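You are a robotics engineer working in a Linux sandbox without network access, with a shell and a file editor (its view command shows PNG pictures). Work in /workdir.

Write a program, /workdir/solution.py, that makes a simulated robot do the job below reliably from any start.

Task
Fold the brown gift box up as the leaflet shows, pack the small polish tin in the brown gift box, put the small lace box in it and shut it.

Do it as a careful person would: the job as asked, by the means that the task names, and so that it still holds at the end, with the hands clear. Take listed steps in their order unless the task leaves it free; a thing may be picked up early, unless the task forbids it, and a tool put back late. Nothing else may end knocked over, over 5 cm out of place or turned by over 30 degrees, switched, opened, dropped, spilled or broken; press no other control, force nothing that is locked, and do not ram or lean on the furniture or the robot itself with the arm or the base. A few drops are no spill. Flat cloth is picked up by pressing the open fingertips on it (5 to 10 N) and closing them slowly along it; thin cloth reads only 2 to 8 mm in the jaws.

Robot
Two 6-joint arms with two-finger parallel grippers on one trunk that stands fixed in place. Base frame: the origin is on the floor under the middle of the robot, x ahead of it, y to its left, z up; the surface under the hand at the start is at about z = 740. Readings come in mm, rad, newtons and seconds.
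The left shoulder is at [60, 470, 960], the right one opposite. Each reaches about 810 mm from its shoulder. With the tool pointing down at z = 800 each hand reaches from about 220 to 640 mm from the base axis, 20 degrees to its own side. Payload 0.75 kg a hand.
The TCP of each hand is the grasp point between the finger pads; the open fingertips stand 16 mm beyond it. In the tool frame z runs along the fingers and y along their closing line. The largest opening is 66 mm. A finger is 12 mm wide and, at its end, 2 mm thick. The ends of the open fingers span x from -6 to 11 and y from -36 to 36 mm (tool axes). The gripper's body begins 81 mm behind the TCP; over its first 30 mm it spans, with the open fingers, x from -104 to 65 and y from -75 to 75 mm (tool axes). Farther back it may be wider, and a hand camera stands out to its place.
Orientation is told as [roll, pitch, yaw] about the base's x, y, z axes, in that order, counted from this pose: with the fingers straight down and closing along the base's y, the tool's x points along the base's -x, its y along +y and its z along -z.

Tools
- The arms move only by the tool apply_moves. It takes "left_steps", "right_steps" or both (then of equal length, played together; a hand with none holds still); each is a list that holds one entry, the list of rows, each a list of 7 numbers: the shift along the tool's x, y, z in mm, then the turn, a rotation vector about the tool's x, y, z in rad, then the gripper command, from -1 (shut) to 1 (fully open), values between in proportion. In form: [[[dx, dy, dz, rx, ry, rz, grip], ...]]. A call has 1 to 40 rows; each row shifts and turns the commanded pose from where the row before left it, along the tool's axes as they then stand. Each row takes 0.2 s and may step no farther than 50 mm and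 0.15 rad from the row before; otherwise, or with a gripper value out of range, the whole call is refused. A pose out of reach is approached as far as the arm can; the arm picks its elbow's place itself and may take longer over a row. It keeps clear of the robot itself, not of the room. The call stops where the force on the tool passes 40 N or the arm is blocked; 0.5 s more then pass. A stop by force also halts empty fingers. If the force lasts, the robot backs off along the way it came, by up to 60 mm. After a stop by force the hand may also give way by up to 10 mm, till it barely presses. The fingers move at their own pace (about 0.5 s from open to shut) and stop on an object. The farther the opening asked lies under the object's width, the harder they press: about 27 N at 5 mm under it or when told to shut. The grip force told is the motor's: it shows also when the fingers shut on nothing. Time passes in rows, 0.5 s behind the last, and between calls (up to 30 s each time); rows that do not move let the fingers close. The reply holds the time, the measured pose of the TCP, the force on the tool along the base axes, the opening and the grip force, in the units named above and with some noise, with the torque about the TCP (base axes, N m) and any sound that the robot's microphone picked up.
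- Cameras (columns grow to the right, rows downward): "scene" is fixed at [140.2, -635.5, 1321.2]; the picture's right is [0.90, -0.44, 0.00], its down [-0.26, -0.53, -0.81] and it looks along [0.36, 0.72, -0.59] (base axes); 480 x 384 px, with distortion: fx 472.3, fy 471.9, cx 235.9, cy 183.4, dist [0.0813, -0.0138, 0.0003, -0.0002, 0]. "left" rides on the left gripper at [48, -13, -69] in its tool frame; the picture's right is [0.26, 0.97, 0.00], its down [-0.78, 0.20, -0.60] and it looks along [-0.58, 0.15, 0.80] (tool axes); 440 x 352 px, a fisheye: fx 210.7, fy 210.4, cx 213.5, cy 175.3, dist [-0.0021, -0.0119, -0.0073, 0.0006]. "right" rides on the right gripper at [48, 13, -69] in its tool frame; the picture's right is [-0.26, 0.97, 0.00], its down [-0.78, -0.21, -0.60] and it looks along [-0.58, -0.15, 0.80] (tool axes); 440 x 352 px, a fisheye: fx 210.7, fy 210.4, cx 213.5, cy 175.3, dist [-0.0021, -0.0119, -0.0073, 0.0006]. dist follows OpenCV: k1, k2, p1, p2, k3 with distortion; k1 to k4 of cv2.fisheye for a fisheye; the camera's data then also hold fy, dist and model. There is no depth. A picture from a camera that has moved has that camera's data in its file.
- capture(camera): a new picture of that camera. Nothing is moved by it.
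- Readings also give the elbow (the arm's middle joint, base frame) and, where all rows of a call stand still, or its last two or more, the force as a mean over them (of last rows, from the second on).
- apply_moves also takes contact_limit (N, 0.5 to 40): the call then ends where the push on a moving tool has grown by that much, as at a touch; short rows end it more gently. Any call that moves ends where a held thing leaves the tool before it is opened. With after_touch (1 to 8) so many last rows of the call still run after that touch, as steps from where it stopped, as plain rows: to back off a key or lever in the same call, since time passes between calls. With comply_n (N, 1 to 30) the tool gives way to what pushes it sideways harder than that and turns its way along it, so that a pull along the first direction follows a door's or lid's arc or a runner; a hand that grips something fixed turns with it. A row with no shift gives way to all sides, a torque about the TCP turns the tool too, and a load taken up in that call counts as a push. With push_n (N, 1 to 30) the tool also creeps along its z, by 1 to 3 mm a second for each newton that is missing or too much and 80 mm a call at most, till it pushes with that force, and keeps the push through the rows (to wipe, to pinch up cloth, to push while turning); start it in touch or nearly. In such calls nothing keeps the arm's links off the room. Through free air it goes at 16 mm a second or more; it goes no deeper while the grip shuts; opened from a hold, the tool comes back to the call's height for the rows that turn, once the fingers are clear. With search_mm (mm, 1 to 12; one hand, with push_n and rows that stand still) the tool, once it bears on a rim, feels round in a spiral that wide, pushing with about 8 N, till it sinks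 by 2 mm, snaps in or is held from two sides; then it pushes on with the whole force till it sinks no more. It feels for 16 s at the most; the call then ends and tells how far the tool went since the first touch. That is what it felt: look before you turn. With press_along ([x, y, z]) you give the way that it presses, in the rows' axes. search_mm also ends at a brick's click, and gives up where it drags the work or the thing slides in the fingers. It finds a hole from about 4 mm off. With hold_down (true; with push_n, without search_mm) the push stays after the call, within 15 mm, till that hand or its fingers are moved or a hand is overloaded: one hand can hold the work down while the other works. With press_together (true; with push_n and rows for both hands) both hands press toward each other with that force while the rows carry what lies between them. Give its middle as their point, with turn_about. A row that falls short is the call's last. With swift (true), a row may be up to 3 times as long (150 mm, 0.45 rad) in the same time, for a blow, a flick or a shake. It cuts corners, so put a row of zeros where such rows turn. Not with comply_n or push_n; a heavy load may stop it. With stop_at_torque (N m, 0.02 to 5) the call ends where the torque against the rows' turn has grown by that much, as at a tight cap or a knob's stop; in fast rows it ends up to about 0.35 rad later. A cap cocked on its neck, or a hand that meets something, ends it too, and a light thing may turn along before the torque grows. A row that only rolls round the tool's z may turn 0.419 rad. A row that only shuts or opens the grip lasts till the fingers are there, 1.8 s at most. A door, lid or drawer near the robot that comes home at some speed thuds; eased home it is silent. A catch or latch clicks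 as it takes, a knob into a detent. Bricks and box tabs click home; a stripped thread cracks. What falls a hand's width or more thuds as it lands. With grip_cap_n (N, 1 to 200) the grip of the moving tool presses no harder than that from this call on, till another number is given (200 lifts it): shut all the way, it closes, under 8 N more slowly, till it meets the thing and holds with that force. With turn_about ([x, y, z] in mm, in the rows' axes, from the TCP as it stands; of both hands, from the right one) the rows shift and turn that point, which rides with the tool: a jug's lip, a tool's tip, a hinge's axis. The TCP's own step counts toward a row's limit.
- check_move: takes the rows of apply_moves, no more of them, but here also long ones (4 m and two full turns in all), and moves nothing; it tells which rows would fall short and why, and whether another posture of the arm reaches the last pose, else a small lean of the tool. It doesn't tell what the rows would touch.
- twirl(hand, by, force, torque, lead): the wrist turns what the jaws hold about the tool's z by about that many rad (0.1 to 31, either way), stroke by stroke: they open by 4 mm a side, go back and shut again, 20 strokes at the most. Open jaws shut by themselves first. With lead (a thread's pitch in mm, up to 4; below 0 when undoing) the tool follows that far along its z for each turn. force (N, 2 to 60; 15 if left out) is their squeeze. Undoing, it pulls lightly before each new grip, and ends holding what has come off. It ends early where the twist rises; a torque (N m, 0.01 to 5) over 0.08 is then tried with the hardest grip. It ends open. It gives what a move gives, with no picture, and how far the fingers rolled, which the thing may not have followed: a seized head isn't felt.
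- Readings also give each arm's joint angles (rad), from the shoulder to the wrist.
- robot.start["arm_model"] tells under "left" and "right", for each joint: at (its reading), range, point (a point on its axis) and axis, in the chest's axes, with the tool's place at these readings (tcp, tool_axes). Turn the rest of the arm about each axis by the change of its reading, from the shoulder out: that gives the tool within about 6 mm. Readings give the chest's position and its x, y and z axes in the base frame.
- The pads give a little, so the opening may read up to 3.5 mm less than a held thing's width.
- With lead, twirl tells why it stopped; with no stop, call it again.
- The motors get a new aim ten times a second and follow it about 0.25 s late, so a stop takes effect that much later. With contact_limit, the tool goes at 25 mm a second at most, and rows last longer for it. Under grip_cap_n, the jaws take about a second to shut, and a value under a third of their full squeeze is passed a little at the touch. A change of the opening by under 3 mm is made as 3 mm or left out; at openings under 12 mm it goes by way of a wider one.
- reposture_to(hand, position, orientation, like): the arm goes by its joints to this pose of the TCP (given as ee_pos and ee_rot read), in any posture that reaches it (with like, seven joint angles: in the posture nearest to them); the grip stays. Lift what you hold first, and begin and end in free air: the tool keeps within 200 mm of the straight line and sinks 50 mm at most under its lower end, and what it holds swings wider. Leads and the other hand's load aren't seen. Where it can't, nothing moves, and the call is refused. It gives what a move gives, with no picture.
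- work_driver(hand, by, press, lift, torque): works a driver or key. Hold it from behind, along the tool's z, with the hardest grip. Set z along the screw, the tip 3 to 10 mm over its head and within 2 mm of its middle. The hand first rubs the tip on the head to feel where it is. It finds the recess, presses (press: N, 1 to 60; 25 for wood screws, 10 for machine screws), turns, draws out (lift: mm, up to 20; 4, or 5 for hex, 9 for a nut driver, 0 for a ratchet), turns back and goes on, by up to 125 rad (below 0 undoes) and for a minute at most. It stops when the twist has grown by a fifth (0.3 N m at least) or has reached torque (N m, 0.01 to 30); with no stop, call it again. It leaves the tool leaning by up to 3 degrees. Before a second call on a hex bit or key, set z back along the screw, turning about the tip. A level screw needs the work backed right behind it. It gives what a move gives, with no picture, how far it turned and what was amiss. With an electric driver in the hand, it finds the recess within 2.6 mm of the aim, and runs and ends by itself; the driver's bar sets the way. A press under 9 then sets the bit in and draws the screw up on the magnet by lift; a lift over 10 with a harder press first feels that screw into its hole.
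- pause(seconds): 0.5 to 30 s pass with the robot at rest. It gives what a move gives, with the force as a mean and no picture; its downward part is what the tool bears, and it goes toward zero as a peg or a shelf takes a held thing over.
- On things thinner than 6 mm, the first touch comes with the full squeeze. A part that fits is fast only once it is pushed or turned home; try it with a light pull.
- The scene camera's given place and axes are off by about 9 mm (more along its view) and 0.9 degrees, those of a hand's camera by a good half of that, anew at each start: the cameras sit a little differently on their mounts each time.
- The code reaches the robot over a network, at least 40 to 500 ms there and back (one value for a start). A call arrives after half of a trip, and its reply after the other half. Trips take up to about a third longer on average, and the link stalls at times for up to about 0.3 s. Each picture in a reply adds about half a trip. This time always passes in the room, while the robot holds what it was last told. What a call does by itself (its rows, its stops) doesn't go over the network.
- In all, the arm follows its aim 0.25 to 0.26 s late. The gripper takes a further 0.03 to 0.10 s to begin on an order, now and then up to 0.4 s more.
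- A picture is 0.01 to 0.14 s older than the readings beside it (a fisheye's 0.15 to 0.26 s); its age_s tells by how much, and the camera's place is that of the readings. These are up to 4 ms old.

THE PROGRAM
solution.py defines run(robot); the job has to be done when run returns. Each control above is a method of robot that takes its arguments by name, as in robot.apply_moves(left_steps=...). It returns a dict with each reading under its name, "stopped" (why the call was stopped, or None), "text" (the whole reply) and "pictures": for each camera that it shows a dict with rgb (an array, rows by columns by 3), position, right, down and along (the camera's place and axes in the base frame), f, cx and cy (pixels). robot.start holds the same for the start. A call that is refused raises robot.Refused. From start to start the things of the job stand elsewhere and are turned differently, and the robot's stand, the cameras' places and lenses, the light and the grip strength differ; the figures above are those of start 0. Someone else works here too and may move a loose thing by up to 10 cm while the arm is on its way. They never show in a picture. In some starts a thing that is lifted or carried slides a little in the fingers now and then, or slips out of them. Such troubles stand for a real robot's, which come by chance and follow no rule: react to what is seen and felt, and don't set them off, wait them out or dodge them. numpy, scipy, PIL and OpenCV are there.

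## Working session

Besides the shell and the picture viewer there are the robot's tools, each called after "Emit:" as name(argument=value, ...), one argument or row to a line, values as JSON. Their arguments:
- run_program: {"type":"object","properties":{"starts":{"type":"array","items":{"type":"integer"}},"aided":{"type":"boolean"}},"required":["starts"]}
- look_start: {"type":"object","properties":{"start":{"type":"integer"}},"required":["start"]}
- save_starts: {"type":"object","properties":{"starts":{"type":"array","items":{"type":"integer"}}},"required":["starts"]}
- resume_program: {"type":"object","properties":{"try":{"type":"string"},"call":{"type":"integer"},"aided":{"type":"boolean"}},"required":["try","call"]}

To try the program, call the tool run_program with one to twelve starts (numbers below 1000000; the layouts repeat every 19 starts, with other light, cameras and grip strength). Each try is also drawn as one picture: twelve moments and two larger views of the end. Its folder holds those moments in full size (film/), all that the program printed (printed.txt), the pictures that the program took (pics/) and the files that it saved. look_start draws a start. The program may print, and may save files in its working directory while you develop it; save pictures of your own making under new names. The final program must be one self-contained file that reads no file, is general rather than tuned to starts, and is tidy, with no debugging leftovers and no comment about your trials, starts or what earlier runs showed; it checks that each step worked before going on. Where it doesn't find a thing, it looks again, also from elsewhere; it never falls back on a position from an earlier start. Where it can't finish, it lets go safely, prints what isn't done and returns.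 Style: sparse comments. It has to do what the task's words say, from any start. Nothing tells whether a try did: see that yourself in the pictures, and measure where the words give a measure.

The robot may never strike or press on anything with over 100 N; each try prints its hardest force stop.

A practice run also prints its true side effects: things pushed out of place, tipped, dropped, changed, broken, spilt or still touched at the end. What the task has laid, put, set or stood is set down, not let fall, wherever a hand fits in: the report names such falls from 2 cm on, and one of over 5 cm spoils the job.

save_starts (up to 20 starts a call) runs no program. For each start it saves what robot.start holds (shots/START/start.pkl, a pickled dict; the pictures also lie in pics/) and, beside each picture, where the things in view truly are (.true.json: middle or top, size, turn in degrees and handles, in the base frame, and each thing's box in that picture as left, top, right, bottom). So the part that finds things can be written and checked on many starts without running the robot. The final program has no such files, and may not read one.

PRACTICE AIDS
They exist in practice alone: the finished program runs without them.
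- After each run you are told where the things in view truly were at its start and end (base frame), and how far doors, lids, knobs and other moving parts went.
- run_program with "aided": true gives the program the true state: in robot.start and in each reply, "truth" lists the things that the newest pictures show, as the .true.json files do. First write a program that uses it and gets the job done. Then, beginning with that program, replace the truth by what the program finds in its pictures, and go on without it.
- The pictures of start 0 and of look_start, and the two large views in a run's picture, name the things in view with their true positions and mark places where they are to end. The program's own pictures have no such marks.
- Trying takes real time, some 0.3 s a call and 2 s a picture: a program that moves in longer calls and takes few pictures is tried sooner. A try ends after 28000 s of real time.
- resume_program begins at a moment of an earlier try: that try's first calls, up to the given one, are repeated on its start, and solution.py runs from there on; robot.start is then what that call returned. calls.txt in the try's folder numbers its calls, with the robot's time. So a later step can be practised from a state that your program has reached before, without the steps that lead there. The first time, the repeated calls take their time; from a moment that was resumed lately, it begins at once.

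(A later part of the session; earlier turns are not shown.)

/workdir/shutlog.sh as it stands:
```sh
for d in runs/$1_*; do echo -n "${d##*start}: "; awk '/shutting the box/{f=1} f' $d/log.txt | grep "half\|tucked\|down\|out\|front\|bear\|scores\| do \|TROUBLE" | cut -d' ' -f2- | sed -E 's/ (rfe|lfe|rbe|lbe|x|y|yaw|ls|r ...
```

```bash
cd /workdir; bash shutlog.sh 071 1500 | cut -c1-1500; echo; bash shutlog.sh 067 520; sed -n '/def likeliest/,/def drift/p' src/d_see.py
```

```text
114: do shut right 2.2 Re[-3 1 -3] ;half 1.0 Le[0 0 6] Re[3 1 -2] bw=91 lid=60;scores {np.False_: 515} d(3 3 0.4) ;tucked Le[1 10 6] Re[3 -2 -1] ;down Le[1 8 3] lid=62;down Le[2 7 0] lid=70;down Le[2 7 1] lid=78;out Re[4 5 -5] bw=88 lid=84 lf=52;scores {False: 477, True: 260} d(2 0 -0.2) lf:60/52 ;do shut right 2.4 Re[3 2 1] ;half -2.0 Le[0 0 6] Re[3 0 2] bw=87 lid=65;scores {np.True_: 324} d(3 4 0.2) bw:90/86 lid:56/65 lf:96/52 ;tucked Le[-2 -4 4] Re[2 -3 2] bw=84 lid=68 lf=106;down lid=72 lf=111;down lid=79 lf=93;down Le[2 4 0] lid=85;out ;scores {False: 503, True: 538} d(1 2 0.1) lid:81/86 ;front Re[3 1 -3] lid=93 lf=87;

115: do shut right 2.4 Le[3 -1 -3] ;half 0.0 bw=91 lid=59;scores {np.False_: 554} d(3 -3 -0.9) lid=57;tucked Le[3 10 1] Re[-2 -5 2] lid=54;down Le[3 9 -2] lid=60;down Le[3 7 -2] lid=68;down Le[2 8 1] lid=76;out Re[-2 4 -4] bw=87 lid=85 lf=52;scores {False: 295, True: 232} d(2 -2 -1.8) lid:79/85 lf:60/51 ;do shut right 2.0 Le[5 -1 -3] ;half -2.0 bw=87 lid=66;scores {np.False_: 215} d(6 3 -0.4) lid:61/66 ;tucked Le[3 2 -2] bw=84 lid=69 lf=118;down Le[3 3 -2] lid=73;down lid=80 lf=104;down Le[3 6 -2] lid=86 lf=91;out ;scores {False: 187, True: 180} d(4 2 -0.2) lf:40/91 ;do latch left 1.0 Re[1 3 -1] ;

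116: do shut right 1.9 Re[-3 3 -6] ;half 2.0 Le[1 -2 3] Re[1 3 -2] bw=91 lid=55;scores {np.False_: 912} d(2 2 -0.2) ;tucked Le[4 9 -1] lid=51;down Le[3 6 -1] lid=57;down Le[4 5 -3] lid=64;down Le[4 4 -2] lid=73;out Le[-2 0 3] Re[4 5 -7] lid=82;scores {False: 351, True: 204} d(3 2 -0.5) lf:60/52 ;do shut right 2.6 Le[5 -2 -1] Re[2 5 -5] ;half -0.0 Le[1 0 4] bw=84 lid=67;scores {np.False_: 583} d(3 7 0.1) bw:90/84 lid:60/67 ;tucked lf=106;down Le[-2 0 3] Re[2 3 -3] lid=75 lf=83;down Le[-3 2 8] ;down Le[0 4 3] lid=83 lf=56;out Re[2 3 -4] lid=85 lf=50;scores {False: 383, True: 189} d(5 10 -0.2) lid:79/85 lf:70/50 ;do shut right 2.4 Le[3 -4 -1] Re[2 5 -5] ;half -5.0 Le[1 0 4] Re[4 0 2] bw=84 lid=69;scores {np.False_: 463} d(4 6 0.5) bw:90/84 lid:62/70 ;tucked Re[3 -4 2] lf=117;down Re[4 0 2] lid=74 lf=103;down Re[4 0 0] lid=81 lf=93;down Le[2 6 0] Re[4 -1 0] lid=86;out Re[4 1 -1] ;scores {False: 491, True: 498} d(4 5 0.1) lid:83/87 ;front Re[5 1 -2] lid=92 lf=87;

117: do shut right 1.3 Re[4 5 4] ;half -0.0 Le[-5 1 -1] bw=91 lid=55;scores {np.False_: 823} d(-2 -2 -0.8) ;tucked lf=128;down Le[-2 5 3] bw=84 lid=68 lf=119;down Le[-2 4 2] lid=73 lf=115;down Le[-1 3 1] lid=80 lf=103;out Re[1 3 -3] lid=83 lf=93;scores {False: 476, True: 465} d(-2 -5 -0.7) bw:90/86 lid:91/83 lf:40/93 ;do latch left 1.5 Re[1 5 -2] ;

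118: do shut right 2.6 Re[-2 4 -2] ;half 1.0 Le[-2 0 6] bw=91 lid=58;scores {np.False_: 666} d(2 -1 -0.5) ;tucked bw=84 lid=67 lf=110;down Le[-2 0 3] lid=72 lf=102;down Le[-3 1 4] lid=76 lf=91;down Le[-1 2 3] Re[-1 -1 6] bw=90 lid=71 lf=97;bear Le[-1 2 3] Re[-1 2 6] bw=86 lid=76 lf=91;bear Re[-1 3 6] ;out Le[-1 -1 3] Re[-1 4 5] ;scores {False: 500, True: 418} d(2 -1 -0.4) bw:90/85 lid:73/77 lf:40/90 ;do shut right 2.6 Le[4 2 -3] Re[-3 8 -2] ;half -1.0 Le[0 -1 5] bw=84 lid=67;scores {np.False_: 585} d(2 0 -0.2) bw:90/84 lid:60/67 ;tucked lf=113;down Le[-3 1 2] lid=73 lf=109;down Le[-3 1 2] lid=79 lf=93;down Le[-1 6 2] Re[-3 0 -2] lid=85;out Re[-3 1 -2] ;scores {False: 533, True: 510} d(1 -0 -0.4) lid:91/86 lf:40/92 ;do latch right 1.1 Le[2 -2 -3] Re[-1 10 -3] ;

119: do shut right 1.6 Re[-5 2 -3] ;half 7.0 Re[-2 5 -10] bw=91 lid=60;scores {np.False_: 494} d(2 3 1.5) ;tucked Le[4 2 -6] Re[-5 0 -9] bw=86 lid=68 lf=117;down Le[4 2 -6] Re[-3 6 -10] lid=76 lf=101;down Le[5 3 -5] Re[-4 6 -12] lid=82 lf=93;down Le[9 6 -4] Re[-3 5 -10] lid=85;out Le[-1 -2 7] Re[-3 7 -12] lid=88 lf=90;scores {False: 326, True: 224} d(7 6 0.7) lf:40/90 ;do latch left 1.0 Re[-4 7 -3] ;

120: do shut right 2.6 Re[0 3 -3] ;half 0.0 Le[0 -1 6] bw=91 lid=58;scores {np.False_: 715} d(-2 0 -0.5) ;tucked Re[3 -4 4] lf=128;down Le[-1 4 1] Re[3 -1 3] bw=87 lid=67 lf=124;down lid=75 lf=113;down lid=83 lf=93;out ;scores {False: 527, True: 480} d(-4 0 0.0) lid:91/84 lf:40/92 ;do latch left 1.4 Re[2 4 -2] ;

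121: do shut right 1.3 ;half 4.0 Re[6 4 -4] bw=91 lid=54;scores {np.False_: 879} d(3 -3 -0.4) ;tucked Le[-1 -1 4] Re[6 -1 -3] bw=83 lid=66 lf=97;down Re[6 3 -6] lid=73 lf=94;down Le[0 3 4] Re[6 3 -4] lid=76 lf=84;down Re[6 0 2] bw=90 lid=71 lf=88;out Re[7 4 -8] lid=81 lf=55;scores {False: 431, True: 201} d(6 3 -0.3) lf:60/55 ;do shut right 2.5 Re[4 4 1] ;half 1.0 Le[-2 0 5] Re[7 2 -2] bw=84 lid=67;scores {np.True_: 471} d(5 1 -0.3) bw:90/84 lid:55/67 lf:88/55 ;tucked Re[7 -1 -1] lf=102;down Re[6 4 -5] lid=75 lf=83;down Le[-2 2 6] Re[6 3 -2] lf=80;down Le[-2 2 6] Re[6 1 3] bw=90 lid=72;out Re[7 5 -5] bw=88 lid=84 lf=53;scores {False: 383, True: 180} d(6 3 -0.3) lid:79/84 lf:60/53 ;do shut right 2.3 Re[5 6 0] ;half -1.0 Re[4 2 -2] bw=84 lid=68;scores {np.False_: 481} d(4 2 -0.3) bw:90/84 lid:60/68 ;tucked Re[6 0 -2] lf=106;down Re[5 3 -5] lid=76 lf=78;down Re[5 4 -5] lid=82 lf=61;down Le[0 6 1] Re[5 3 -3] bw=89 lf=55;out Re[6 4 -4] lf=51;scores {False: 354, True: 170} d(6 5 -0.7) lid:79/84 lf:70/51 ;do shut right 2.1 Re[5 6 0] ;half -2.0 Le[-2 1 4] Re[5 2 0] bw=84 lid=68;scores {np.False_: 490} d(4 2 -0.2) bw:90/84 lid:61/68 ;tucked Re[5 -2 0] lf=110;down Re[5 0 0] lid=73 lf=103;down Le[-2 2 3] Re[5 2 1] lid=75 lf=92;down Le[-1 3 2] Re[5 -1 8] bw=90 lid=71 lf=96;bear Le[-1 3 2] Re[4 0 7] ;bear Le[-1 3 2] Re[4 1 7] ;out Re[4 4 7] bw=86 lid=77 lf=90;scores {False: 543, True: 394} d(3 1 -0.2) bw:90/86 lid:91/77 lf:40/90 ;do latch right 1.3 Re[5 5 0] ;bear Le[1 0 4] Re[8 -6 30] ;be


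28: do shut right 2.0 Le[-1 4 4] Re[-3 2 -4] ;half Le[-3 -2 7] Re[6 4 -2] bw=91 lid=58;tucked Re[6 0 1] bw=84 lid=66 lf=122;down Le[4 2 -1] Re[5 0 1] lid=71 lf=125;down Re[4 3 -1] lid=77 lf=114;down Le[0 6 3] Re[4 3 -4] lid=86 lf=92;out Re[4 3 -4] ;front Re[4 6 -7] lid=92 lf=87;bear Re[5 6 -8] lid=95 lf=85;

29: do shut right 2.1 ;half Le[1 1 4] bw=91 lid=55;tucked Re[-2 -5 3] lf=130;down Le[0 6 1] Re[-2 -3 3] lid=62;down Le[-2 6 1] Re[-2 -3 3] lid=68;down Le[1 5 1] Re[-2 -4 3] lid=73 lf=127;out bw=87 lid=81 lf=94;front Le[-8 8 19] ;bear Le[-6 9 17] Re[-1 0 -3] ;bear Le[-6 9 16] Re[-1 0 -4] ;bear Le[-6 8 15] Re[-1 1 -4] ;bear Le[-5 7 13] Re[0 1 -4] ;

31: do shut right 2.2 Re[-1 5 -6] ;half Re[4 3 0] bw=91 lid=60;tucked Le[3 2 -6] Re[3 -1 1] bw=88 lid=63 lf=130;down Le[5 5 -8] Re[3 1 2] lid=68;down Le[-4 3 -1] Re[3 1 2] lid=73;down Re[3 1 3] lid=79 lf=120;out Re[3 3 1] lid=82 lf=93;front Le[-10 10 18] Re[3 3 -1] ;bear Le[-7 11 16] Re[3 4 -1] ;bear Le[-7 11 15] Re[3 4 -2] ;bear Le[-6 10 14] Re[4 4 -2] ;bear Le[0 4 -4] Re[4 5 -3] lid=93 lf=87;

65: do shut left 2.4 ;half Le[4 5 1] Re[6 3 2] bw=91 lid=56;tucked lf=131;down Re[-1 3 2] lid=60;down Re[-1 3 2] lid=66;down Re[0 2 3] lid=73 lf=124;out lid=80 lf=96;front Re[5 10 19] ;bear Le[-1 1 -4] Re[5 10 18] ;bear Le[-1 1 -4] Re[4 9 17] ;bear Le[-1 1 -5] Re[5 7 14] ;bear Le[-1 1 -5] Re[0 -2 -3] lid=92 lf=88;do latch right 1.3 ;bear Le[-2 2 4] Re[4 -3 -1] lid=94 lf=86;

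73: do shut right 1.5 Le[0 -4 0] Re[-2 4 0] ;half Le[1 -2 -6] Re[5 3 -3] bw=91 lid=58;tucked Le[1 3 -3] Re[7 -3 0] lid=56 lf=137;down Le[3 5 -4] Re[6 0 -1] bw=88 lid=66;down Le[3 6 -5] Re[6 0 0] lid=70;down Le[4 6 -6] Re[6 -3 3] bw=91 lf=134;out Re[6 0 -1] bw=86 lid=82 lf=93;front Le[-8 10 20] Re[6 0 -2] ;bear Le[-7 10 19] Re[6 0 -2] ;bear Le[-7 11 18] Re[6 0 -2] ;bear Le[-5 11 18] Re[7 1 -3] ;bear Le[-4 10 17] Re[6 1 -3] ;do latch right 1.2 Le[0 1 4] Re[3 3 0] ;do latch right 1.3 Le[-1 1 8] Re[6 5 -1] ;

84: do shut left 2.4 Le[-4 1 2] Re[1 -2 3] ;half bw=91 lid=56;tucked Le[-1 -4 1] lf=132;down Le[-2 -2 2] Re[2 2 3] lid=62 lf=130;down lid=70;down Le[-1 -2 3] lid=75 lf=125;out Re[3 0 3] lid=81 lf=95;front Le[-3 -2 -2] Re[4 10 19] ;bear Le[-2 -2 -3] Re[6 9 18] ;bear Le[-3 -2 -4] Re[5 7 16] ;bear Le[-4 -2 -6] Re[6 6 14] ;bear Le[-4 -1 -7] Re[2 -3 -3] lid=92 lf=88;do latch right 1.1 Le[-3 -1 3] ;

92: do shut right 1.7 Re[2 2 -4] ;half Re[-2 3 -7] bw=90 lid=63;tucked Le[-3 -3 5] Re[-1 2 -7] bw=85 lid=73 lf=66;down Re[-1 4 -10] lid=80 lf=62;down Le[0 2 4] Re[-1 4 -7] lid=82;down Le[-1 6 8] ;out Le[-1 0 6] ;front Le[-6 6 18] ;bear Le[-5 7 16] Re[-1 1 -3] ;bear Le[-5 6 15] Re[-1 2 -4] lf=56;bear Le[-4 5 13] Re[-1 2 -5] lf=51;bear Le[-1 3 3] Re[-1 4 -10] lid=89 lf=1;do shut right 1.5 ;half Re[1 5 -7] bw=84 lid=71;tucked Le[0 4 5] Re[3 2 -7] lid=77 lf=26;down Le[1 8 4] Re[2 6 -12] lid=82;down Le[2 10 2] Re[2 6 -11] b

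    def likeliest(self, hand, boxes):
        view = self.view(hand)
        scores = [support([view], box, 3) for box in boxes]
        self.note('scores', {k: round(max(s for s, b in zip(scores, boxes) if (b['lid flap'] > 80) == k)) for k in {b['lid flap'] > 80 for b in boxes}}, box=boxes[np.argmax(scores)])  # dev
        return boxes[np.argmax(scores)]

    def drift(self, hand, point, loose=None):
```

```bash
cd /workdir; for s in 121 118 120; do echo == $s; awk '/shutting the box/{f=1} f' runs/071_start$s/log.txt | cut -c1-210; done; sed -n 1,75p src/a_geom.py
```

```text
== 121
== shutting the box call 406 t=0 cpu=183
406 do shut right 1.3 | 
414 half 4.0 Re[ 6  4 -4] | y=65 bw=91 lid=54
416 scores {np.False_: 879} | #74 d(3 -3 -0.4) wt:94/88 iw:85/91 | y=68 rfe=94
421 tucked Le[-1 -1  4] Re[ 6 -1 -3] | y=65 bw=83 lid=66 lf=97 rfe=90 rbe=89
422 down Re[ 6  3 -6] | x=408 y=60 lid=73 lf=94
423 down Le[0 3 4] Re[ 6  3 -4] | lid=76 lf=84
424 down Re[6 0 2] | bw=90 lid=71 lf=88
426 out Re[ 7  4 -8] | lid=81 lf=55 rfe=94
427 scores {False: 431, True: 201} | #75 d(6 3 -0.3) wt:94/88 iw:85/91 lf:60/55 | 
433 fit 2 () 0.55 2222 258.0 | #77 d(-6 -34 -0.2) wt:94/88 iw:85/91 bw:61/51 lid:61/47 lf:87/55 rfe:94/90 | x=422 y=102 yaw=162 bw=51 lid=47 rfe=90
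433 fit 2 (120, 36) 0.68 2066 451.0 | #77 d(5 1 -0.4) wt:94/88 iw:85/91 bw:37/51 lid:81/47 lf:91/55 rs:94/90 rfe:94/90 rlw:107/103 | 
439 fit 4 () 0.63 5247 760.0 | #79 d(4 -1 -0.5) wt:95/88 iw:86/91 bw:30/51 lid:76/47 lf:88/55 rfe:93/90 | 
439 search 1 [415.  60. 145.] 2.8 Re[6 3 0] | 
439 shift left [415.  60. 145.] 0.0 Re[6 3 0] | 
448 fit 2 () 0.68 2186 288.0 | #81 d(3 -1 -0.0) wt:94/87 iw:86/92 bw:32/51 lid:75/46 lf:88/55 rs:94/90 rfe:93/90 | x=409 y=62 yaw=145
448 do shut right 2.5 Re[4 4 1] | 
456 half 1.0 Le[-2  0  5] Re[ 7  2 -2] | bw=84 lid=67 lfe=90
458 scores {np.True_: 471} | #82 d(5 1 -0.3) wt:94/87 iw:86/92 bw:90/84 lid:55/67 lf:88/55 rs:94/90 | rfe=93 lfe=87
463 tucked Re[ 7 -1 -1] | lf=102 rfe=90 lfe=90
464 down Re[ 6  4 -5] | x=407 y=59 lid=75 lf=83
465 down Le[-2  2  6] Re[ 6  3 -2] | lf=80
466 down Le[-2  2  6] Re[6 1 3] | bw=90 lid=72
468 out Re[ 7  5 -5] | bw=88 lid=84 lf=53 rfe=93 lfe=87
469 scores {False: 383, True: 180} | #83 d(6 3 -0.3) wt:94/87 iw:86/92 lid:79/84 lf:60/53 rs:94/90 | 
475 fit 2 () 0.81 2381 684.0 | #85 d(2 -1 -0.1) wt:94/87 iw:86/92 rs:95/90 rfe:94/90 | x=411 y=64 bw=52 lid=50 rfe=90
481 fit 4 () 0.74 4897 1228.0 | #87 d(2 -0 -0.1) wt:93/87 iw:86/92 rs:95/90 rfe:94/90 rlw:107/103 | 
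481 do shut right 2.3 Re[5 6 0] | 
489 half -1.0 Re[ 4  2 -2] | bw=84 lid=68 lfe=90
491 scores {np.False_: 481} | #88 d(4 2 -0.3) wt:93/87 iw:86/92 bw:90/84 lid:60/68 rs:95/90 rlw:107/103 | rfe=94 lfe=88
496 tucked Re[ 6  0 -2] | lf=106 rfe=90 lfe=90
497 down Re[ 5  3 -5] | y=61 lid=76 lf=78
498 down Re[ 5  4 -5] | lid=82 lf=61
499 down Le[0 6 1] Re[ 5  3 -3] | bw=89 lf=55
501 out Re[ 6  4 -4] | lf=51 rfe=94 lfe=88
502 scores {False: 354, True: 170} | #89 d(6 5 -0.7) wt:93/87 iw:86/92 lid:79/84 lf:70/51 rs:95/90 rlw:107/103 | 
508 fit 2 () 0.81 2336 662.0 | #91 d(3 -1 -0.2) wt:93/87 iw:86/92 rs:95/90 rfe:94/90 rlw:107/103 | x=413 y=68 bw=52 lid=50 rfe=90
514 fit 4 () 0.72 4889 1215.0 | #93 d(3 0 -0.1) wt:93/87 iw:86/92 rs:95/90 rfe:94/90 rlw:107/103 | 
514 do shut right 2.1 Re[5 6 0] | 
521 half -2.0 Le[-2  1  4] Re[5 2 0] | bw=84 lid=68
523 scores {np.False_: 490} | #94 d(4 2 -0.2) wt:93/87 iw:86/92 bw:90/84 lid:61/68 rs:95/90 rlw:107/103 | rfe=94
530 tucked Re[ 5 -2  0] | lf=110 rfe=90
531 down Re[5 0 0] | lid=73 lf=103
532 down Le[-2  2  3] Re[5 2 1] | y=67 lid=75 lf=92
533 down Le[-1  3  2] Re[ 5 -1  8] | bw=90 lid=71 lf=96
534 bear Le[-1  3  2] Re[4 0 7] | 
535 bear Le[-1  3  2] Re[4 1 7] | 
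537 out Re[4 4 7] | bw=86 lid=77 lf=90 rfe=94
538 scores {False: 543, True: 394} | #95 d(3 1 -0.2) wt:93/87 iw:86/92 bw:90/86 lid:91/77 lf:40/90 rs:95/90 rlw:107/102 | 
544 fit 2 () 0.84 1492 483.0 | #97 d(2 -1 -0.0) wt:93/87 iw:86/92 lf:79/90 rfe:94/90 rlw:107/102 | rfe=90
550 fit 4 () 0.83 3156 916.0 | #99 d(3 -1 -0.1) wt:93/87 iw:86/92 lf:79/90 rfe:94/90 | 
550 do latch right 1.3 Re[5 5 0] | 
554 bear Le[1 0 4] Re[ 8 -6 30] | x=420 y=81 rbe=87
555 bear Le[1 0 4] Re[ 8 -4 29] | 
556 bear Le[1 0 4] Re[ 8 -4 29] | 
557 bear Le[1 0 4] Re[ 8 -3 28] | 
562 fit 2 () 0.84 1507 462.0 | #101 d(3 -3 -0.3) lf:79/90 rfe:94/90 | rbe=89
568 fit 4 () 0.83 3179 897.0 | #103 d(4 -1 -0.2) lf:79/90 rfe:94/90 | 
568 do latch left 1.3 Re[6 6 0] | 
572 bear Le[-9  1 31] Re[5 7 1] | x=425 y=78 wt=95 rbe=87 Fl=33@572
573 bear Le[-9  1 31] Re[5 7 1] |  Fl=37@573
574 TROUBLE stopped in row 3 (left hand): the force on the tool passed its limit at 44 N (the readings are from after the  | 
583 fit 2 () 0.81 1476 465.0 | #105 d(3 -1 -0.2) lf:80/90 rfe:94/90 | rbe=89
589 fit 4 () 0.81 3185 866.0 | #107 d(3 -1 -0.2) lf:80/90 rfe:94/90 | 
589 do latch right 1.3 Re[ 5  4 -2] | 
593 bear Le[ 3 -1  3] Re[ 0 -7 28] | x=436 y=90 rbe=87
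594 bear Le[ 2 -1  4] Re[ 0 -7 28] | 
595 bear Le[ 2 -1  4] Re[ 0 -7 28] |  Fr=32@595
596 bear Le[ 2 -1  4] Re[ 0 -6 27] | 
601 fit 2 () 0.86 1468 475.0 | #109 d(4 -1 -0.2) lf:79/90 rfe:94/90 | rbe=89
607 fit 4 () 0.83 3459 967.0 | #111 d(4 -1 -0.1) lf:58/90 rfe:94/90 rbe:85/89 | 
607 do latch left 1.3 Re[ 6  4 -4] | 
611 bear Le[-8  0 31] Re[ 5  6 -1] | x=443 y=86 rbe=85 Fl=33@611
612 bear Le[-8  0 31] Re[ 5  6 -1] |  Fl=37@612
613 TROUBLE stopped in row 3 (left hand): the force on the tool passed its limit at 44 N (the readings are from after the  | 
622 fit 2 () 0.81 1495 451.0 | #113 d(3 -1 -0.1) lf:80/90 rfe:94/90 rbe:85/89 ls:93/89 | rbe=89
628 fit 4 () 0.80 3497 883.0 | #115 d(3 -1 -0.1) lf:58/90 rfe:94/90 rbe:85/89 ls:93/89 | 
628 INSIST it did not take Re[ 6  4 -3] | 
638 fit 2 () 0.76 1511 422.0 | #117 d(4 -1 0.0) lf:58/90 rfe:94/90 rbe:85/89 ls:94/89 | 
638 do latch left 1.3 Le[ 3 -2 -3] Re[ 4  0 -5] | 
642 bear Le[-9  1 31] Re[ 3 -3 -4] | x=448 y=83 rbe=85 Fl=34@642
643 bear Le[-9  1 31] Re[ 3 -3 -4] |  Fl=35@643
644 bear Le[-9  1 31] Re[ 3 -3 -4] |  Fl=37@644
645 TROUBLE stopped in row 3 (left hand): the force on the tool passed its limit at 46 N (the readings are from after the  | 
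654 fit 2 () 0.83 1502 457.0 | #119 d(3 -2 -0.1) lf:78/90 rfe:94/90 rbe:86/89 | rbe=89
660 fit 4 () 0.81 3534 907.0 | #121 d(2 -2 -0.1) lf:58/90 rfe:94/90 rbe:86/89 | 
660 do latch left 1.3 Re[ 5  4 -3] | 
664 bear Le[-8  0 31] Re[ 5  6 -1] | x=455 y=81 rbe=86
665 bear Le[-8  0 31] Re[ 5  6 -1] |  Fl=36@665
666 bear Le[-8  0 31] Re[ 5  6 -1] |  Fl=37@666
667 TROUBLE stopped in row 3 (left hand): the force on the tool passed its limit at 46 N (the readings are from after the  | 
676 fit 2 () 0.82 1502 476.0 | #123 d(2 -2 -0.3) lf:80/90 rfe:94/90 ls:94/90 | rbe=89
682 fit 4 () 0.81 3505 891.0 | #125 d(4 -1 -0.1) lf:57/90 rfe:94/90 rbe:86/89 ls:94/90 | 
682 do latch right 1.3 Re[ 5  4 -4] | 
686 bear Le[2 0 5] Re[ 5 -9 30] | x=465 y=95 rbe=86
687 bear Le[2 0 5] Re[ 5 -8 29] | 
688 bear Le[3 0 5] Re[ 5 -7 29] | 
689 bear Le[3 0 5] Re[ 5 -6 28] |  Fr=34@689
694 fit 2 () 0.84 1511 474.0 | #127 d(3 -2 -0.3) lf:79/90 rfe:94/90 rbe:85/89 | rbe=89
700 fit 4 () 0.83 3168 923.0 | #129 d(3 -2 -0.2) lf:79/90 rfe:94/90 | 
700 do latch left 1.3 Re[ 5  3 -2] | 
704 bear Le[-8  0 31] Re[4 5 0] | x=472 y=91 Fl=32@704
705 bear Le[-8  0 31] Re[4 5 0] |  Fl=34@705
706 bear Le[-8  0 31] Re[4 5 0] |  Fl=38@706
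707 TROUBLE stopped in row 2 (left hand): the force on the tool passed its limit at 47 N (the readings are from after the  | y=93 rbe=86
716 fit 2 () 0.84 1542 490.0 | #131 d(2 -2 -0.1) lf:80/90 rfe:94/90 ls:95/89 | rbe=89
722 fit 4 () 0.82 3237 856.0 | #133 d(3 -1 -0.2) lf:80/90 rfe:94/90 rbe:85/89 ls:95/89 | 
Traceback (most recent call last):
  File "/tmp/all.py", line 2117, in insist
    step(*details)
    ~~~~^^^^^^^^^^
  File "/tmp/all.py", line 2061, in close
    self.step(lambda box: not 150 < slope(box) < 176, self.plan_latch, self.latch, after)
    ~~~~~~~~~^^^^^^^^^^^^^^^^^^^^^^^^^^^^^^^^^^^^^^^^^^^^^^^^^^^^^^^^^^^^^^^^^^^^^^^^^^^^
  File "/tmp/all.py", line 2008, in step
    raise Trouble('it did not take')
dev.Trouble: it did not take

During handling of the above exception, another exception occurred:

Traceback (most recent call last):
  File "solution.py", line 6, in run
    for step in j.steps(): j.insist(*step)
                           ~~~~~~~~^^^^^^^
  File "/tmp/all.py", line 2125, in insist
    step(*details)
    ~~~~^^^^^^^^^^
  File "/tmp/all.py", line 2061, in close
    self.step(lambda box: not 150 < slope(box) < 176, self.plan_latch, self.latch, after)
    ~~~~~~~~~^^^^^^^^^^^^^^^^^^^^^^^^^^^^^^^^^^^^^^^^^^^^^^^^^^^^^^^^^^^^^^^^^^^^^^^^^^^^
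  File "/tmp/all.py", line 2008, in step
    raise Trouble('it did not take')
dev.Trouble: it did not take
== 118
== shutting the box call 463 t=0 cpu=211
463 search 1 [415.  60. 145.] 2.8 Re[-1  6 -2] | 
463 shift left [415.  60. 145.] 0.0 Re[-1  6 -2] | 
472 fit 2 () 0.77 3535 830.0 | #86 d(2 -0 0.1) wt:95/88 iw:83/91 rfe:97/90 | x=413 y=62 yaw=145 ls=91
472 do shut right 2.6 Re[-2  4 -2] | 
480 half 1.0 Le[-2  0  6] | y=64 bw=91 lid=58 ls=89 lfe=90
482 scores {np.False_: 666} | #87 d(2 -1 -0.5) wt:95/88 iw:83/91 | rfe=97 lfe=97
489 tucked | bw=84 lid=67 lf=110 rfe=90 lfe=90
490 down Le[-2  0  3] | y=64 lid=72 lf=102
491 down Le[-3  1  4] | lid=76 lf=91
492 down Le[-1  2  3] Re[-1 -1  6] | bw=90 lid=71 lf=97
493 bear Le[-1  2  3] Re[-1  2  6] | bw=86 lid=76 lf=91
494 bear Re[-1  3  6] | 
496 out Le[-1 -1  3] Re[-1  4  5] | rfe=97 lfe=97
497 scores {False: 500, True: 418} | #88 d(2 -1 -0.4) wt:95/88 iw:83/91 bw:90/85 lid:73/77 lf:40/90 | 
503 fit 2 () 0.45 1808 130.0 | #90 d(-16 -29 0.2) wt:95/88 iw:83/91 bw:96/51 lid:55/45 lf:56/61 rfe:97/90 | x=436 y=106 yaw=153 bw=51 lid=45 lf=61 rfe=90
503 fit 2 (120, 36) 0.58 1937 278.0 | #90 d(2 1 0.1) wt:94/88 iw:82/91 bw:94/51 lid:17/45 lf:90/61 rfe:97/90 | 
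509 fit 4 () 0.80 4642 1375.0 | #92 d(1 -0 0.2) wt:95/88 iw:83/91 rfe:96/90 lfe:96/90 | lfe=90
509 search 1 [415.  60. 145.] 2.7 Le[ 3 -2 -2] Re[-2  9 -2] | 
509 shift left [415.  60. 145.] 0.0 Le[ 3 -2 -2] Re[-2  9 -2] | 
518 fit 2 () 0.80 2162 600.0 | #94 d(2 -1 0.0) wt:95/87 iw:83/92 rfe:96/90 lfe:96/90 | x=415 y=60 yaw=145
518 do shut right 2.6 Le[ 4  2 -3] Re[-3  8 -2] | 
525 half -1.0 Le[ 0 -1  5] | y=63 bw=84 lid=67
527 scores {np.False_: 585} | #95 d(2 0 -0.2) wt:95/87 iw:83/92 bw:90/84 lid:60/67 | rfe=96 lfe=96
534 tucked | lf=113 rfe=90 lfe=90
535 down Le[-3  1  2] | lid=73 lf=109
536 down Le[-3  1  2] | y=61 lid=79 lf=93
537 down Le[-1  6  2] Re[-3  0 -2] | lid=85
539 out Re[-3  1 -2] | rfe=96 lfe=96
540 scores {False: 533, True: 510} | #96 d(1 -0 -0.4) wt:95/87 iw:83/92 lid:91/86 lf:40/92 rfe:96/90 lfe:96/90 | rfe=90 lfe=90
546 fit 2 () 0.87 1395 446.0 | #98 d(-0 -3 0.1) wt:95/87 iw:83/92 rfe:96/90 lfe:96/90 | 
546 do latch right 1.1 Le[ 2 -2 -3] Re[-1 10 -3] | 
554 fit 2 () 0.78 1957 392.0 | #100 d(0 -5 0.2) wt:94/87 iw:83/92 lf:56/85 rfe:96/90 ls:95/90 lfe:96/90 | lid=95 lf=85
560 fit 4 () 0.87 3489 903.0 | #102 d(0 -3 0.4) fw:95/89 wt:96/87 iw:83/92 lf:57/85 rfe:96/90 ls:95/90 lfe:96/90 | 
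== end call 560 t=1840 cpu=274
561 end Re[-3  8 -1] | 
== 120
== shutting the box call 437 t=0 cpu=179
437 do shut right 2.6 Re[ 0  3 -3] | 
445 half 0.0 Le[ 0 -1  6] | bw=91 lid=58 lfe=90
447 scores {np.False_: 715} | #78 d(-2 0 -0.5) wt:94/86 iw:85/93 rlw:109/103 | rfe=94 lfe=93
454 tucked Re[ 3 -4  4] | lf=128 rfe=90 lfe=90
455 down Le[-1  4  1] Re[ 3 -1  3] | bw=87 lid=67 lf=124
456 down | lid=75 lf=113
457 down | lid=83 lf=93
459 out | rfe=94 lfe=93
460 scores {False: 527, True: 480} | #79 d(-4 0 0.0) wt:94/86 iw:85/93 lid:91/84 lf:40/92 rlw:109/103 | 
466 fit 2 () 0.91 1615 567.0 | #81 d(-2 2 -0.2) wt:94/86 iw:84/93 rfe:94/90 rlw:109/103 | rfe=90
466 do latch left 1.4 Re[ 2  4 -2] | 
474 fit 2 () 0.91 2003 565.0 | #83 d(-3 -0 -0.2) wt:92/86 iw:84/93 lf:56/86 rfe:94/90 rlw:109/103 ls:96/90 | lid=94 lf=86
480 fit 4 () 0.93 3870 1112.0 | #85 d(-2 1 -0.2) wt:92/86 iw:84/93 lf:56/86 rfe:95/90 rlw:109/103 ls:96/90 | 
== end call 480 t=1443 cpu=210
481 end | 
"""Folds the gift box, packs the tin and the lace box, and shuts it. Lengths in mm, forces in N."""
import contextlib
import itertools
import re

import cv2
import numpy as np
from scipy.spatial.transform import Rotation

rad, deg, norm = np.radians, np.degrees, np.linalg.norm
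HANDS = ('left', 'right')
OTHER = {'left': 'right', 'right': 'left'}
UP = np.array([0., 0, 1])
DOWN = np.diag([-1., 1, -1])
TABLE = 740.


class Trouble(Exception):
    """A step can't be done as things stand."""


class Blocked(Trouble):
    """No pose or way was found; nothing has moved."""


def turn(axis, angle):
    angle = np.asarray(angle, float)
    i, j = (axis + 1) % 3, (axis + 2) % 3
    R = np.zeros(angle.shape + (3, 3))
    R[..., axis, axis] = 1
    R[..., i, i] = R[..., j, j] = np.cos(angle)
    R[..., j, i] = np.sin(angle)
    R[..., i, j] = -np.sin(angle)
    return R


def from_vec(v):
    return cv2.Rodrigues(np.array(v, float))[0]


def to_vec(R):
    return Rotation.from_matrix(R).as_rotvec()


def unit(v):
    return np.asarray(v, float) / norm(v)


def wrap(a):
    return (a + np.pi) % (2 * np.pi) - np.pi


def grid(*axes):
    return np.array(list(itertools.product(*axes)), float)


def aim(azimuth, tilt, lean=0., spin=0.):
    """Tool axes for fingers tilted toward an azimuth and leaning across it, in degrees."""
    return turn(2, rad(azimuth)) @ turn(1, -rad(tilt)) @ turn(0, rad(lean)) @ DOWN @ turn(2, rad(spin))


def block(low, high, R=np.eye(3), origin=(0, 0, 0)):
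    low, high = np.array(low, float), np.array(high, float)
    return R, R @ (low + high) / 2 + origin, (high - low) / 2


def distance_to(blocks, points):
    d = np.full(points.shape[:-1], 999.)
    for R, middle, half in blocks:
        e = np.abs((points - middle) @ R) - half
        d = np.minimum(d, norm(np.maximum(e, 0), axis=-1) + np.minimum(e.max(-1), 0))
    return d


# The blank as it lies flat: front wall toward -y, lid toward +y.
```

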